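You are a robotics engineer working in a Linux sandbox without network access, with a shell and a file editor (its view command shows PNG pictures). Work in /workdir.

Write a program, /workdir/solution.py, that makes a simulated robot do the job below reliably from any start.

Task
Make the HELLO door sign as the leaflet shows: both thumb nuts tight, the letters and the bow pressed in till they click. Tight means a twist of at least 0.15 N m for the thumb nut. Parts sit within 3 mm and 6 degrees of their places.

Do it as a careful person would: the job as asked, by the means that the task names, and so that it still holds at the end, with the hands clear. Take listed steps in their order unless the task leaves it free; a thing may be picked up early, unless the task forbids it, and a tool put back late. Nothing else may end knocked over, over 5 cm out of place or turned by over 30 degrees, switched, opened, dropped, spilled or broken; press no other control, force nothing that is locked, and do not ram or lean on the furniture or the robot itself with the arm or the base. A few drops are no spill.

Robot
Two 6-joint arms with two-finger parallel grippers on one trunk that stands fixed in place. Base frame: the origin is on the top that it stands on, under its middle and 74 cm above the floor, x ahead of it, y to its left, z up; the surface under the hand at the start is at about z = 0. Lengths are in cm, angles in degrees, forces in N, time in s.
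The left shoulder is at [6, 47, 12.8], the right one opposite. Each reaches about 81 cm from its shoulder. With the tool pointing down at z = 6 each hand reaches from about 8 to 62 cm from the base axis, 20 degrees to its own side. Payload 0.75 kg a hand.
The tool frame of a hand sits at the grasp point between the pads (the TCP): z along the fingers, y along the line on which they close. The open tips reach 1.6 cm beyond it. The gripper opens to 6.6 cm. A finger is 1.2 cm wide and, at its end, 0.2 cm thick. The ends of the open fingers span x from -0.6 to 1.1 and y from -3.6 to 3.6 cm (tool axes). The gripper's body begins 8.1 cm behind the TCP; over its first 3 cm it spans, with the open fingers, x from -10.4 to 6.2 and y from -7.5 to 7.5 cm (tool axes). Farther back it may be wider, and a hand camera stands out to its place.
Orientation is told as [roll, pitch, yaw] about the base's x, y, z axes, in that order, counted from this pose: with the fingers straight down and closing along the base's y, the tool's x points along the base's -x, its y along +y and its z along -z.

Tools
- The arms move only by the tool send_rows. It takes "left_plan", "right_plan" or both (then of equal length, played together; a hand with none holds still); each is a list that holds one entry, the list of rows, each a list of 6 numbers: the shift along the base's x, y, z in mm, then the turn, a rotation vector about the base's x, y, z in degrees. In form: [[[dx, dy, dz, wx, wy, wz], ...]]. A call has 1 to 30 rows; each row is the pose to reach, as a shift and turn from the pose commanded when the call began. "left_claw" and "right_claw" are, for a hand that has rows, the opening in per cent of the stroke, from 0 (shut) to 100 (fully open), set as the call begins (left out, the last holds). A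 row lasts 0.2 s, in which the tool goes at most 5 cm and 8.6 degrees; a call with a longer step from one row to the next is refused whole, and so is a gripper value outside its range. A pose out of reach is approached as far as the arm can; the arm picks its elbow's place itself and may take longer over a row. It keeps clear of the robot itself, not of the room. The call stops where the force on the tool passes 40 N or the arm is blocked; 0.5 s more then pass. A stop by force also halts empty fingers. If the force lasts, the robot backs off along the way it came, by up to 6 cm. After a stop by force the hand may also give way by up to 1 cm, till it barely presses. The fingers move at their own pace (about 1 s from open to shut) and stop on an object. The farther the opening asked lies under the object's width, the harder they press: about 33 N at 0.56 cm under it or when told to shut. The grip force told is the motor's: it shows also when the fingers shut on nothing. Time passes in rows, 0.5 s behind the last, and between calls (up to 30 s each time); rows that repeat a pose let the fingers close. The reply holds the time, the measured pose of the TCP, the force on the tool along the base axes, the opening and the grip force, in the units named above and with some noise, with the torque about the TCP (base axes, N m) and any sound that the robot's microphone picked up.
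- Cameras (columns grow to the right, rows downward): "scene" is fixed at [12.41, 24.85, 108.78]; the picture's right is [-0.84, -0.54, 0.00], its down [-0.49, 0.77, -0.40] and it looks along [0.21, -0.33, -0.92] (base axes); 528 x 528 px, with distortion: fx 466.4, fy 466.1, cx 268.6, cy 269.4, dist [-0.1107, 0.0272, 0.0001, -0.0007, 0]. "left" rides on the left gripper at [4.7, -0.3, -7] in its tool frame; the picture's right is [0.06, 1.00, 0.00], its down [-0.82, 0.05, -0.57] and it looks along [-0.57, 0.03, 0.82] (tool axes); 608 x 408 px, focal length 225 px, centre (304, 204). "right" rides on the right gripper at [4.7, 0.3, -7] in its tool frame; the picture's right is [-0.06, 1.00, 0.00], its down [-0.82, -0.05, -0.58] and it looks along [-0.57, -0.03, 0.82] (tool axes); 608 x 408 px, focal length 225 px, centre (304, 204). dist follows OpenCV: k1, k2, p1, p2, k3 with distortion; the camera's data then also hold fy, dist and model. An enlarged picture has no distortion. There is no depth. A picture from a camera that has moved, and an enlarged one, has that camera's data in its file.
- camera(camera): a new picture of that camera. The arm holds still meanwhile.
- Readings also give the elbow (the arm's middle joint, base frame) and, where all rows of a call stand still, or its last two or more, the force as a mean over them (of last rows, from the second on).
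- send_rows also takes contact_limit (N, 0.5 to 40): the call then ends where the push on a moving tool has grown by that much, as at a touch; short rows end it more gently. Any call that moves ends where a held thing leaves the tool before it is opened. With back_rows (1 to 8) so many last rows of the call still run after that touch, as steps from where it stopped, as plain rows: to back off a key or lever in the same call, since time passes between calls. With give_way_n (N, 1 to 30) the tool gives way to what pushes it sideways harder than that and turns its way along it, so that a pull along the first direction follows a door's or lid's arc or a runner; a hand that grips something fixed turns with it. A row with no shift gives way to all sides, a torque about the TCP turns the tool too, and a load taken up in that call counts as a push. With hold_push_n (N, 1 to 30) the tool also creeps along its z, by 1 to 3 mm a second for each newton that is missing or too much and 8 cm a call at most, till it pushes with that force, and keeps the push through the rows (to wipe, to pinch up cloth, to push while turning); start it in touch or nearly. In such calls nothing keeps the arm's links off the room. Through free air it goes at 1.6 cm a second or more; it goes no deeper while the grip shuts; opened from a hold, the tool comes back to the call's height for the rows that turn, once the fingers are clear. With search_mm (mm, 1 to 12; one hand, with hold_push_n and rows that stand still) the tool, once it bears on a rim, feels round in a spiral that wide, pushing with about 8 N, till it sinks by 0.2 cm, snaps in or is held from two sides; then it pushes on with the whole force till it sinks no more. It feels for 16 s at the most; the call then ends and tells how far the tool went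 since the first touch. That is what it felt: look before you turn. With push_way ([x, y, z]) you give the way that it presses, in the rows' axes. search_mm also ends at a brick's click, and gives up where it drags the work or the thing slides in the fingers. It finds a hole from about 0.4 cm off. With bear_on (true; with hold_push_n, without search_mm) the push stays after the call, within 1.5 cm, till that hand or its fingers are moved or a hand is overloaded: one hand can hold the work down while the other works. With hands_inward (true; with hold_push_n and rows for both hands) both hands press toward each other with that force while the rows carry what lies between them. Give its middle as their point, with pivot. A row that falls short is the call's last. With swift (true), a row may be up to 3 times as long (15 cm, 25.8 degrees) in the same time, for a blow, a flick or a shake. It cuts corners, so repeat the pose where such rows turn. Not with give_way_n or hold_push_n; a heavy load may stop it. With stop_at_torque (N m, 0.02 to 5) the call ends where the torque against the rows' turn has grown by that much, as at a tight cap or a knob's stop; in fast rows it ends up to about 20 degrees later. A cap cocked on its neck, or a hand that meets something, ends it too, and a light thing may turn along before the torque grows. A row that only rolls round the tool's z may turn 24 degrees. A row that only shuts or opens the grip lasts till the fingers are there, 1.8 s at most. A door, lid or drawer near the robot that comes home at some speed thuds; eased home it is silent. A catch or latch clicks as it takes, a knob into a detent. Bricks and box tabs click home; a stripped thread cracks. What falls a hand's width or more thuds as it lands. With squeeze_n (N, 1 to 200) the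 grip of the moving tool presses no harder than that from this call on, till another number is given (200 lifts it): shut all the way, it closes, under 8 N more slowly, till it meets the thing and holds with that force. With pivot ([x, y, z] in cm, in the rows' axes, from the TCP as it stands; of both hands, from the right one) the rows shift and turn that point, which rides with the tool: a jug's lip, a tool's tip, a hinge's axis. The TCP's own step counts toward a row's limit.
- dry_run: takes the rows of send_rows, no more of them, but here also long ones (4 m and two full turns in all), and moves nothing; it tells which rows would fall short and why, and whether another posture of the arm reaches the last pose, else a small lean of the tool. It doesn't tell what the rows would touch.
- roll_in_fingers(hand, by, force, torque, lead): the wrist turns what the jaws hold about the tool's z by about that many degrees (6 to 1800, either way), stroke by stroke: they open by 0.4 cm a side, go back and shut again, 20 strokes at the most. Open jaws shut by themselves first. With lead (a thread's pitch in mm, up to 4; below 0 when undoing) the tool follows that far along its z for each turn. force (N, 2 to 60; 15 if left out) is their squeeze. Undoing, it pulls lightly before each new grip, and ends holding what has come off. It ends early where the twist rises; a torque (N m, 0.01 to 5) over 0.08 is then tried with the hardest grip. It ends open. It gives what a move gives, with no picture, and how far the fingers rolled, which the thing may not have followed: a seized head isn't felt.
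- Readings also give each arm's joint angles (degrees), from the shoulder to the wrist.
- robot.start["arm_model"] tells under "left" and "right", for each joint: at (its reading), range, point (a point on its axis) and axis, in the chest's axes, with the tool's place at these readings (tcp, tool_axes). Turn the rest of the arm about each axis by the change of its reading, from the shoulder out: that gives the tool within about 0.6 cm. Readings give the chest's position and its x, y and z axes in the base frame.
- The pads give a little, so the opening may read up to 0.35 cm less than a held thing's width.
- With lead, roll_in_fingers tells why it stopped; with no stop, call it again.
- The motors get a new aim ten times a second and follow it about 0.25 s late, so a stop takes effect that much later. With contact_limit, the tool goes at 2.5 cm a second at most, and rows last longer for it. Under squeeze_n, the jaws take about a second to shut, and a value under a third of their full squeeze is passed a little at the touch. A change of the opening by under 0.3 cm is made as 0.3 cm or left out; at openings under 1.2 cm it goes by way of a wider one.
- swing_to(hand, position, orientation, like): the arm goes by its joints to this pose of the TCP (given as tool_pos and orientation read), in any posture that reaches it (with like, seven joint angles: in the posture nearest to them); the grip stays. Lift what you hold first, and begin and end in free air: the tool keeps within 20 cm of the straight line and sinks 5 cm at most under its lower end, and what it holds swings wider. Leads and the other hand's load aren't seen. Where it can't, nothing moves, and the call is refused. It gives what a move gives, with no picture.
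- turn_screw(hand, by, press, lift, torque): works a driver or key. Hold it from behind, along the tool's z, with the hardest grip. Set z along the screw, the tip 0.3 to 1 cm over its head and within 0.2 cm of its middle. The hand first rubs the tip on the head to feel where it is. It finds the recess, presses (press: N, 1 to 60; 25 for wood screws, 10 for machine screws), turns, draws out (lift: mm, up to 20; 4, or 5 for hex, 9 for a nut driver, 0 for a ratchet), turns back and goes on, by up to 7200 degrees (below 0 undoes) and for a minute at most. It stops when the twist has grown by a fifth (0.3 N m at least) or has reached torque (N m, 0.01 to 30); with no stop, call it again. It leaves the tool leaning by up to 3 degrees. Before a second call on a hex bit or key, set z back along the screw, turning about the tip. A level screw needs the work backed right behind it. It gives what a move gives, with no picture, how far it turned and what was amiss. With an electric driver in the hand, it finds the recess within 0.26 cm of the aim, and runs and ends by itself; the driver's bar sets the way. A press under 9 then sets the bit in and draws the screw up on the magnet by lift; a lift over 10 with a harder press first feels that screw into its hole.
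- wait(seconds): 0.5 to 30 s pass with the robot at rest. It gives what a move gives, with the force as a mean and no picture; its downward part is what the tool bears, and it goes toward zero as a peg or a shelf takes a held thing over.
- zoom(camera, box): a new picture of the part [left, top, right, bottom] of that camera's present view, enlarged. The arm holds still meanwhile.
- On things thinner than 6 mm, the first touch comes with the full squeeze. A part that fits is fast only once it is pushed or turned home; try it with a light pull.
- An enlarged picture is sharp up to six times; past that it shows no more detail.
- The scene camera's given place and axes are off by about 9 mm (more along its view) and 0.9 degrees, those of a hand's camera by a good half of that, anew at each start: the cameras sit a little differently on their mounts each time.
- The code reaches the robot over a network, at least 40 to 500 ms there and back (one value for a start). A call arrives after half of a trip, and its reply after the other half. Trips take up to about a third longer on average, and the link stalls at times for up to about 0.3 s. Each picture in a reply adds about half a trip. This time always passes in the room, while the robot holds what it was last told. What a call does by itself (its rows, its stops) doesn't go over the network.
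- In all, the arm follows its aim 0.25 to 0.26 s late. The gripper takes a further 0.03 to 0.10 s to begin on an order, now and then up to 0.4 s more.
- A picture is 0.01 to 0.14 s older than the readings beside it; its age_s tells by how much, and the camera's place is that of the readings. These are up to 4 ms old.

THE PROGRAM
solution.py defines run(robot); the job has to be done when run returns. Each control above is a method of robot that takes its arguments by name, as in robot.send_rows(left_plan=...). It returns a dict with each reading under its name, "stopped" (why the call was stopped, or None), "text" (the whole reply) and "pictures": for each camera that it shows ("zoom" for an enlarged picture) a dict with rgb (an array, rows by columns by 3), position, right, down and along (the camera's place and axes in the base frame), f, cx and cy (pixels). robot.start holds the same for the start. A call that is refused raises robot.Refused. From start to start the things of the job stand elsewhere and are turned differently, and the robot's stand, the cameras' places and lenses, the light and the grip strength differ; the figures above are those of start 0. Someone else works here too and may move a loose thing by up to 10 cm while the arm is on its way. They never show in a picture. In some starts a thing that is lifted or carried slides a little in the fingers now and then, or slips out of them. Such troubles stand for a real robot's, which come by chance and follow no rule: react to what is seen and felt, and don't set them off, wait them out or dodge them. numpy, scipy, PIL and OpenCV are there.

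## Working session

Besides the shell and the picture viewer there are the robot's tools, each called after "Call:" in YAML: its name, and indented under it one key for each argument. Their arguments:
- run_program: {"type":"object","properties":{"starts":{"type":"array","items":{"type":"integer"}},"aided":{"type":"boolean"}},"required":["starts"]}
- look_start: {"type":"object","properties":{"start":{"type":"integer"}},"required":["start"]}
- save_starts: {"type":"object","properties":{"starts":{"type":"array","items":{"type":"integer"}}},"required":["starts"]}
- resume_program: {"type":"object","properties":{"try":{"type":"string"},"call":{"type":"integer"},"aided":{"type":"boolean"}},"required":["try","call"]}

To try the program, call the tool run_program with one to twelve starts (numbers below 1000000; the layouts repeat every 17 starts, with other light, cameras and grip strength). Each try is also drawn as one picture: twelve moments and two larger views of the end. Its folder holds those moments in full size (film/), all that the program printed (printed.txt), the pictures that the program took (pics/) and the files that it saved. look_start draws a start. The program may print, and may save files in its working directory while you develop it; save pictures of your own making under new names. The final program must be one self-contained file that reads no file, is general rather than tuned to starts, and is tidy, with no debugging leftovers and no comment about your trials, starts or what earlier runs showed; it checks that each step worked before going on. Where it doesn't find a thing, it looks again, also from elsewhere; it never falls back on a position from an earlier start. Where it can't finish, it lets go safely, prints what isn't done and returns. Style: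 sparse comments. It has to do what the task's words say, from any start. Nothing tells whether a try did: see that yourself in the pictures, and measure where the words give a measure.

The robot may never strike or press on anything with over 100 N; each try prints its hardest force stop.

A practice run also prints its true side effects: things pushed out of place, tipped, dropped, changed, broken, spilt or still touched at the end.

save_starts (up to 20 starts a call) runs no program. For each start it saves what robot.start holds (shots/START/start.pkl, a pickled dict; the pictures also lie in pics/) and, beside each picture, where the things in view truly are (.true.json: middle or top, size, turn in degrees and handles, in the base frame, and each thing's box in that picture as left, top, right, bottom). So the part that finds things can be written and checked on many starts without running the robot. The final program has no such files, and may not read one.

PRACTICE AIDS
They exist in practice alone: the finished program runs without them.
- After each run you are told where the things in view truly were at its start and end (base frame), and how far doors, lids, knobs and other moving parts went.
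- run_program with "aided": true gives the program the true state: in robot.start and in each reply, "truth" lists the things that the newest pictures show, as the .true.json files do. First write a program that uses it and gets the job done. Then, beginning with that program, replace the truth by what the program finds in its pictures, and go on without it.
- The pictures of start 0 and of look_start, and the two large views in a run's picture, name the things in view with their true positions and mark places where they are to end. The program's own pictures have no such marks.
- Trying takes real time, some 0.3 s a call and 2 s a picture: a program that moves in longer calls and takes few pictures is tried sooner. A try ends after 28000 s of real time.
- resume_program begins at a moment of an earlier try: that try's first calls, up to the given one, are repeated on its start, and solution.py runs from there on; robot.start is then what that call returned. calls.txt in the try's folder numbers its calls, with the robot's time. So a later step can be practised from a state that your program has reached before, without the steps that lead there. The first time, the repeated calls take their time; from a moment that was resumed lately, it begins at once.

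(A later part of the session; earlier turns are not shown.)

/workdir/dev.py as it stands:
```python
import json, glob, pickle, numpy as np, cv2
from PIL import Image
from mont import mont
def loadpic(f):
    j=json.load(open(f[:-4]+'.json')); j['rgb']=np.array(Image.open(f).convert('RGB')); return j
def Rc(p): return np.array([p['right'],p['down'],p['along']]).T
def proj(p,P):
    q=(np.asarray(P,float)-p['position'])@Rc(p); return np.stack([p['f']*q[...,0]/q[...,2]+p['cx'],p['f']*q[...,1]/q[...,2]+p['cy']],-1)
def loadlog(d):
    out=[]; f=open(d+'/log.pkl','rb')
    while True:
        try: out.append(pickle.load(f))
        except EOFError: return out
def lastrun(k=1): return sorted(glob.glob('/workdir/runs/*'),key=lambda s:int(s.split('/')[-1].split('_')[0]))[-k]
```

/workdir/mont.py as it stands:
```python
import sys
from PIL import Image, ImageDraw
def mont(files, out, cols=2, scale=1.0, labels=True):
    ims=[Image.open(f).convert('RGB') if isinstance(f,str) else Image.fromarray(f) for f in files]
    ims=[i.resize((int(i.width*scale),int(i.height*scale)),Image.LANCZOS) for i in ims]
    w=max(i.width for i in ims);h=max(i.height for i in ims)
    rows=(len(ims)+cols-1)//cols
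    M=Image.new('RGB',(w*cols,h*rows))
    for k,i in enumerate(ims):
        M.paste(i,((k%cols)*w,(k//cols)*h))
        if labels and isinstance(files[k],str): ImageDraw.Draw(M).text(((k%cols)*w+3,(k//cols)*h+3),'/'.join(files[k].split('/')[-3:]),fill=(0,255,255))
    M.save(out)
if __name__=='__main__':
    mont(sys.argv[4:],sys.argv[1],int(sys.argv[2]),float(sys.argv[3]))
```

View /workdir/v/a.png

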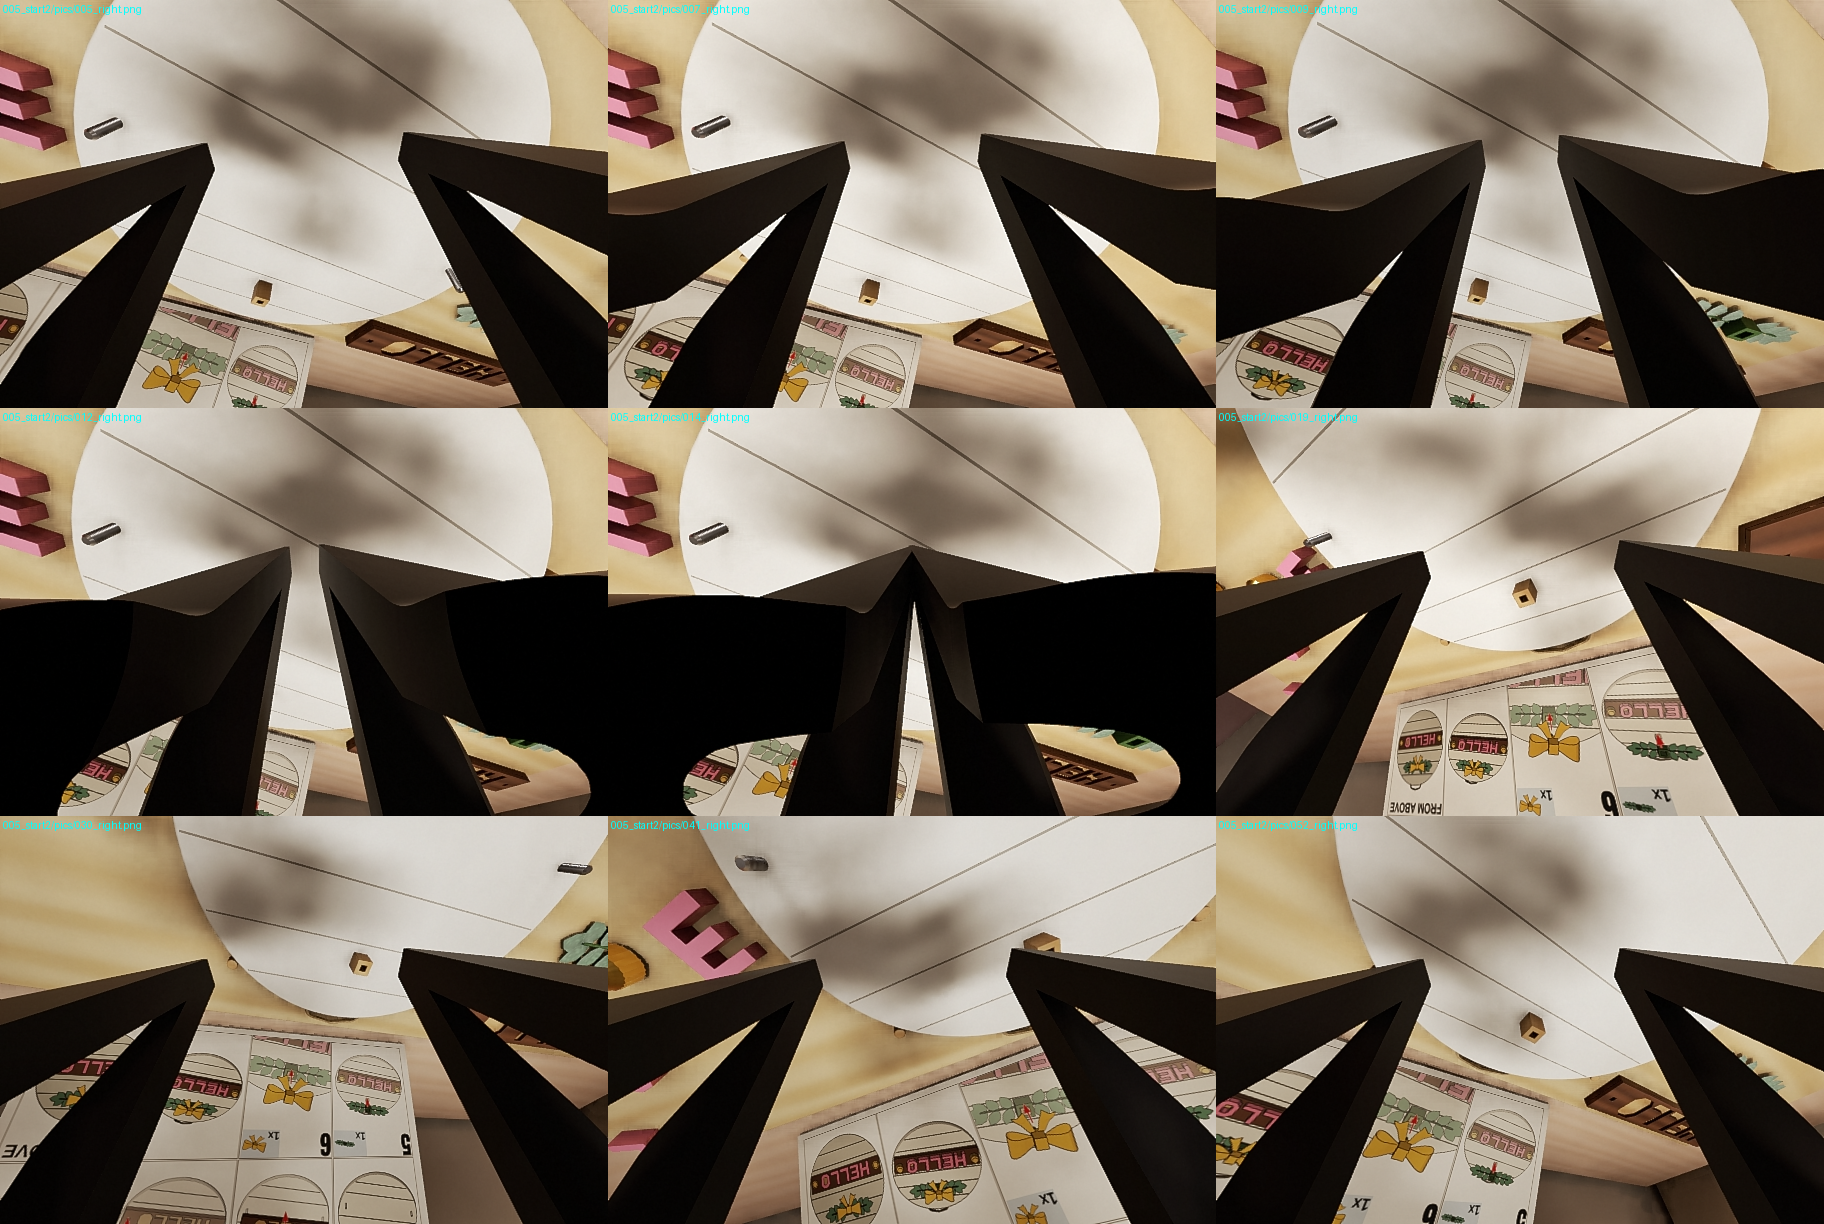

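```bash
cd /workdir; cat > ident.py <<'E'
from dev import *
from scipy.spatial.transform import Rotation as Rot
R0=np.diag([-1.,1,-1])
def rpy2R(o): return Rot.from_euler('xyz',o,degrees=True).as_matrix()@R0
class Chain:
    def __init__(s,start,h):
        m=start['arm_model'][h]; ix=[0,1,3,4,5,6]
        s.q0=np.radians(m['at'])[ix]; s.p=np.array(m['point'])[ix]+[0,0,12.8]; s.a=np.array(m['axis'])[ix]; s.a/=np.linalg.norm(s.a,axis=1)[:,None]
        s.tcp=np.array(m['tcp'])+[0,0,12.8]; s.R=Rot.from_matrix(np.array(m['tool_axes']).T).as_matrix()
    def fk(s,q):
        R=np.eye(3);t=np.zeros(3);A=[];P=[]
        for i in range(6):
            A.append(R@s.a[i]);P.append(R@s.p[i]+t)
            r=Rot.from_rotvec(s.a[i]*(q[i]-s.q0[i])).as_matrix()
            t=t+R@(s.p[i]-r@s.p[i]);R=R@r
        p=R@s.tcp+t;A=np.array(A);P=np.array(P)
        return p,R@s.R,np.r_[np.cross(A,p-P).T,A.T]
    def ik(s,p,R,q):
        q=q.copy()
        for i in range(8):
            p1,R1,J=s.fk(q); q+=np.linalg.solve(J,np.r_[p-p1,Rot.from_matrix(R@R1.T).as_rotvec()])
        return q
if __name__=='__main__':
  np.set_printoptions(precision=2,suppress=True,linewidth=200)
  for d in ('runs/005_start0','runs/005_start1','runs/005_start2'):
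    L=loadlog(d); st=L[0][2]; ch=Chain(st,'right')
    E=[]; X=[];Y=[]
    cp,cR=np.array(st['right_tool_pos']),rpy2R(st['right_orientation']); ok=True; seg=0;S=[]
    for n,kw,r in L[1:]:
        if n!='send_rows' or 'right_plan' not in kw: continue
        extra=[l for l in r['text'].split('\n') if not l.startswith(('time','left','right','chest'))]
        if extra: print(r['stopped'],extra, r['right_joint angles']); seg+=1
        q=np.radians(r['right_joint angles'])[[0,1,3,4,5,6]]
        p,R,J=ch.fk(q); pm,Rm=np.array(r['right_tool_pos']),rpy2R(r['right_orientation'])
        E.append(np.r_[p-pm,Rot.from_matrix(R@Rm.T).as_rotvec(degrees=True)])
        row=np.array(kw['right_plan'][0][-1]); cp=cp+row[:3]/10; cR=Rot.from_rotvec(row[3:],degrees=True).as_matrix()@cR
        if extra: cp,cR=pm,Rm
        qm=ch.ik(pm,Rm,q); qc=ch.ik(cp,cR,q)
        tau=J.T@np.r_[np.array(r['right_ft_force'])/100,r['right_wrist_torque']]
        X.append(np.degrees(qc-qm));Y.append(tau);S.append(seg)
    E=np.array(E);print('fk err',E.mean(0),E.std(0))
    X=np.array(X);Y=np.array(Y);S=np.array(S)
    m=S==np.bincount(S).argmax(); print('seg',np.bincount(S).argmax(),m.sum())
    for j in range(6):
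        a=np.polyfit(X[m,j],Y[m,j],1); print(j,'k Nm/rad',a[0]*57.3,'off',a[1],'res',np.std(Y[m,j]-np.polyval(a,X[m,j])).round(3),'dq range',np.percentile(X[m,j],[3,50,97]),'tau',np.percentile(Y[:,j],[3,50,97]))
    pickle.dump((X,Y,S),open('v/id%s.pkl'%d[-1],'wb'))
E
python3 ident.py | cut -c1-330; python3 -c "import matplotlib; print(matplotlib.__version__)"
```

```text
fk err [ 0.01 -0.   -0.    0.    0.   -0.01] [0.02 0.03 0.03 0.05 0.04 0.06]
seg 0 107
0 k Nm/rad 1.788728925604378 off -0.05720749589199932 res 0.322 dq range [-2.32 -0.01  1.25] tau [-0.58 -0.07  0.42]
1 k Nm/rad -0.1202861794152546 off 0.5872762123431651 res 1.121 dq range [-2.66 -0.17 22.51] tau [-1.72  0.8   2.3 ]
2 k Nm/rad -0.008953401353295832 off 0.6121322234000302 res 2.753 dq range [-43.85  -0.87   0.81] tau [-3.87  1.23  4.28]
3 k Nm/rad -4.4732067612739384e-07 off -0.00744287836299253 res 0.137 dq range [-7.6  -0.02  3.01] tau [-0.25  0.    0.23]
4 k Nm/rad 0.15508512489221005 off 0.21039304420719607 res 1.961 dq range [-1.35  0.38 26.55] tau [-3.42  0.54  3.39]
5 k Nm/rad 2.747916972092147e-05 off -0.0038586020446002935 res 0.027 dq range [-48.76  -0.15   0.95] tau [-0.05 -0.    0.04]
fk err [ 0.    0.   -0.    0.01 -0.01 -0.  ] [0.03 0.03 0.03 0.06 0.05 0.05]
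seg 0 107
0 k Nm/rad -0.00492204469320776 off 0.0013708614738675664 res 0.326 dq range [-6.13  0.04  7.2 ] tau [-0.62 -0.03  0.59]
1 k Nm/rad -0.00778610296188981 off 0.3835321522875805 res 1.123 dq range [-14.9    0.91 688.94] tau [-1.73  0.26  2.37]
2 k Nm/rad 0.005888204756628477 off -0.07745206642967664 res 2.504 dq range [-1382.74    -8.32    27.62] tau [-3.77  0.39  3.49]
3 k Nm/rad 0.002123002486362964 off -0.006448987154586233 res 0.148 dq range [-295.4    -0.13  219.95] tau [-0.27 -0.01  0.26]
4 k Nm/rad -0.008253284899932573 off -0.23148361103896312 res 1.859 dq range [-12.67  -1.45 701.42] tau [-3.77 -0.26  2.98]
5 k Nm/rad 0.00012295830821112657 off 0.0007904925619352512 res 0.03 dq range [ -0.55  99.68 484.82] tau [-0.06  0.01  0.05]
fk err [ 0.    0.    0.    0.    0.   -0.01] [0.02 0.02 0.03 0.05 0.05 0.05]
seg 0 107
0 k Nm/rad -2.4946492788639962 off -0.06117261756058882 res 0.319 dq range [-1.45 -0.25  0.82] tau [-0.63 -0.04  0.53]
1 k Nm/rad 0.13600811157602805 off 0.01911788665582904 res 0.869 dq range [-3.88  3.72 12.77] tau [-1.44 -0.03  1.88]
2 k Nm/rad -0.011354540337630448 off -0.28904546280312976 res 2.394 dq range [-30.83  -7.25   3.37] tau [-3.7  -0.68  3.29]
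3 k Nm/rad -0.5873738285436543 off 0.0008058491429108648 res 0.133 dq range [-2.29  0.71  2.36] tau [-0.24 -0.01  0.21]
4 k Nm/rad -0.08396160752063164 off -0.21947669580464935 res 1.708 dq range [-2.67  3.78 16.12] tau [-3.57 -0.17  2.27]
5 k Nm/rad 0.0032733388856244295 off 0.0012731516246951092 res 0.029 dq range [-23.04   4.61  17.52] tau [-0.05  0.    0.05]Traceback (most recent call last):
  File "<string>", line 1, in <module>
    import matplotlib; print(matplotlib.__version__)
    ^^^^^^^^^^^^^^^^^
ModuleNotFoundError: No module named 'matplotlib'
```

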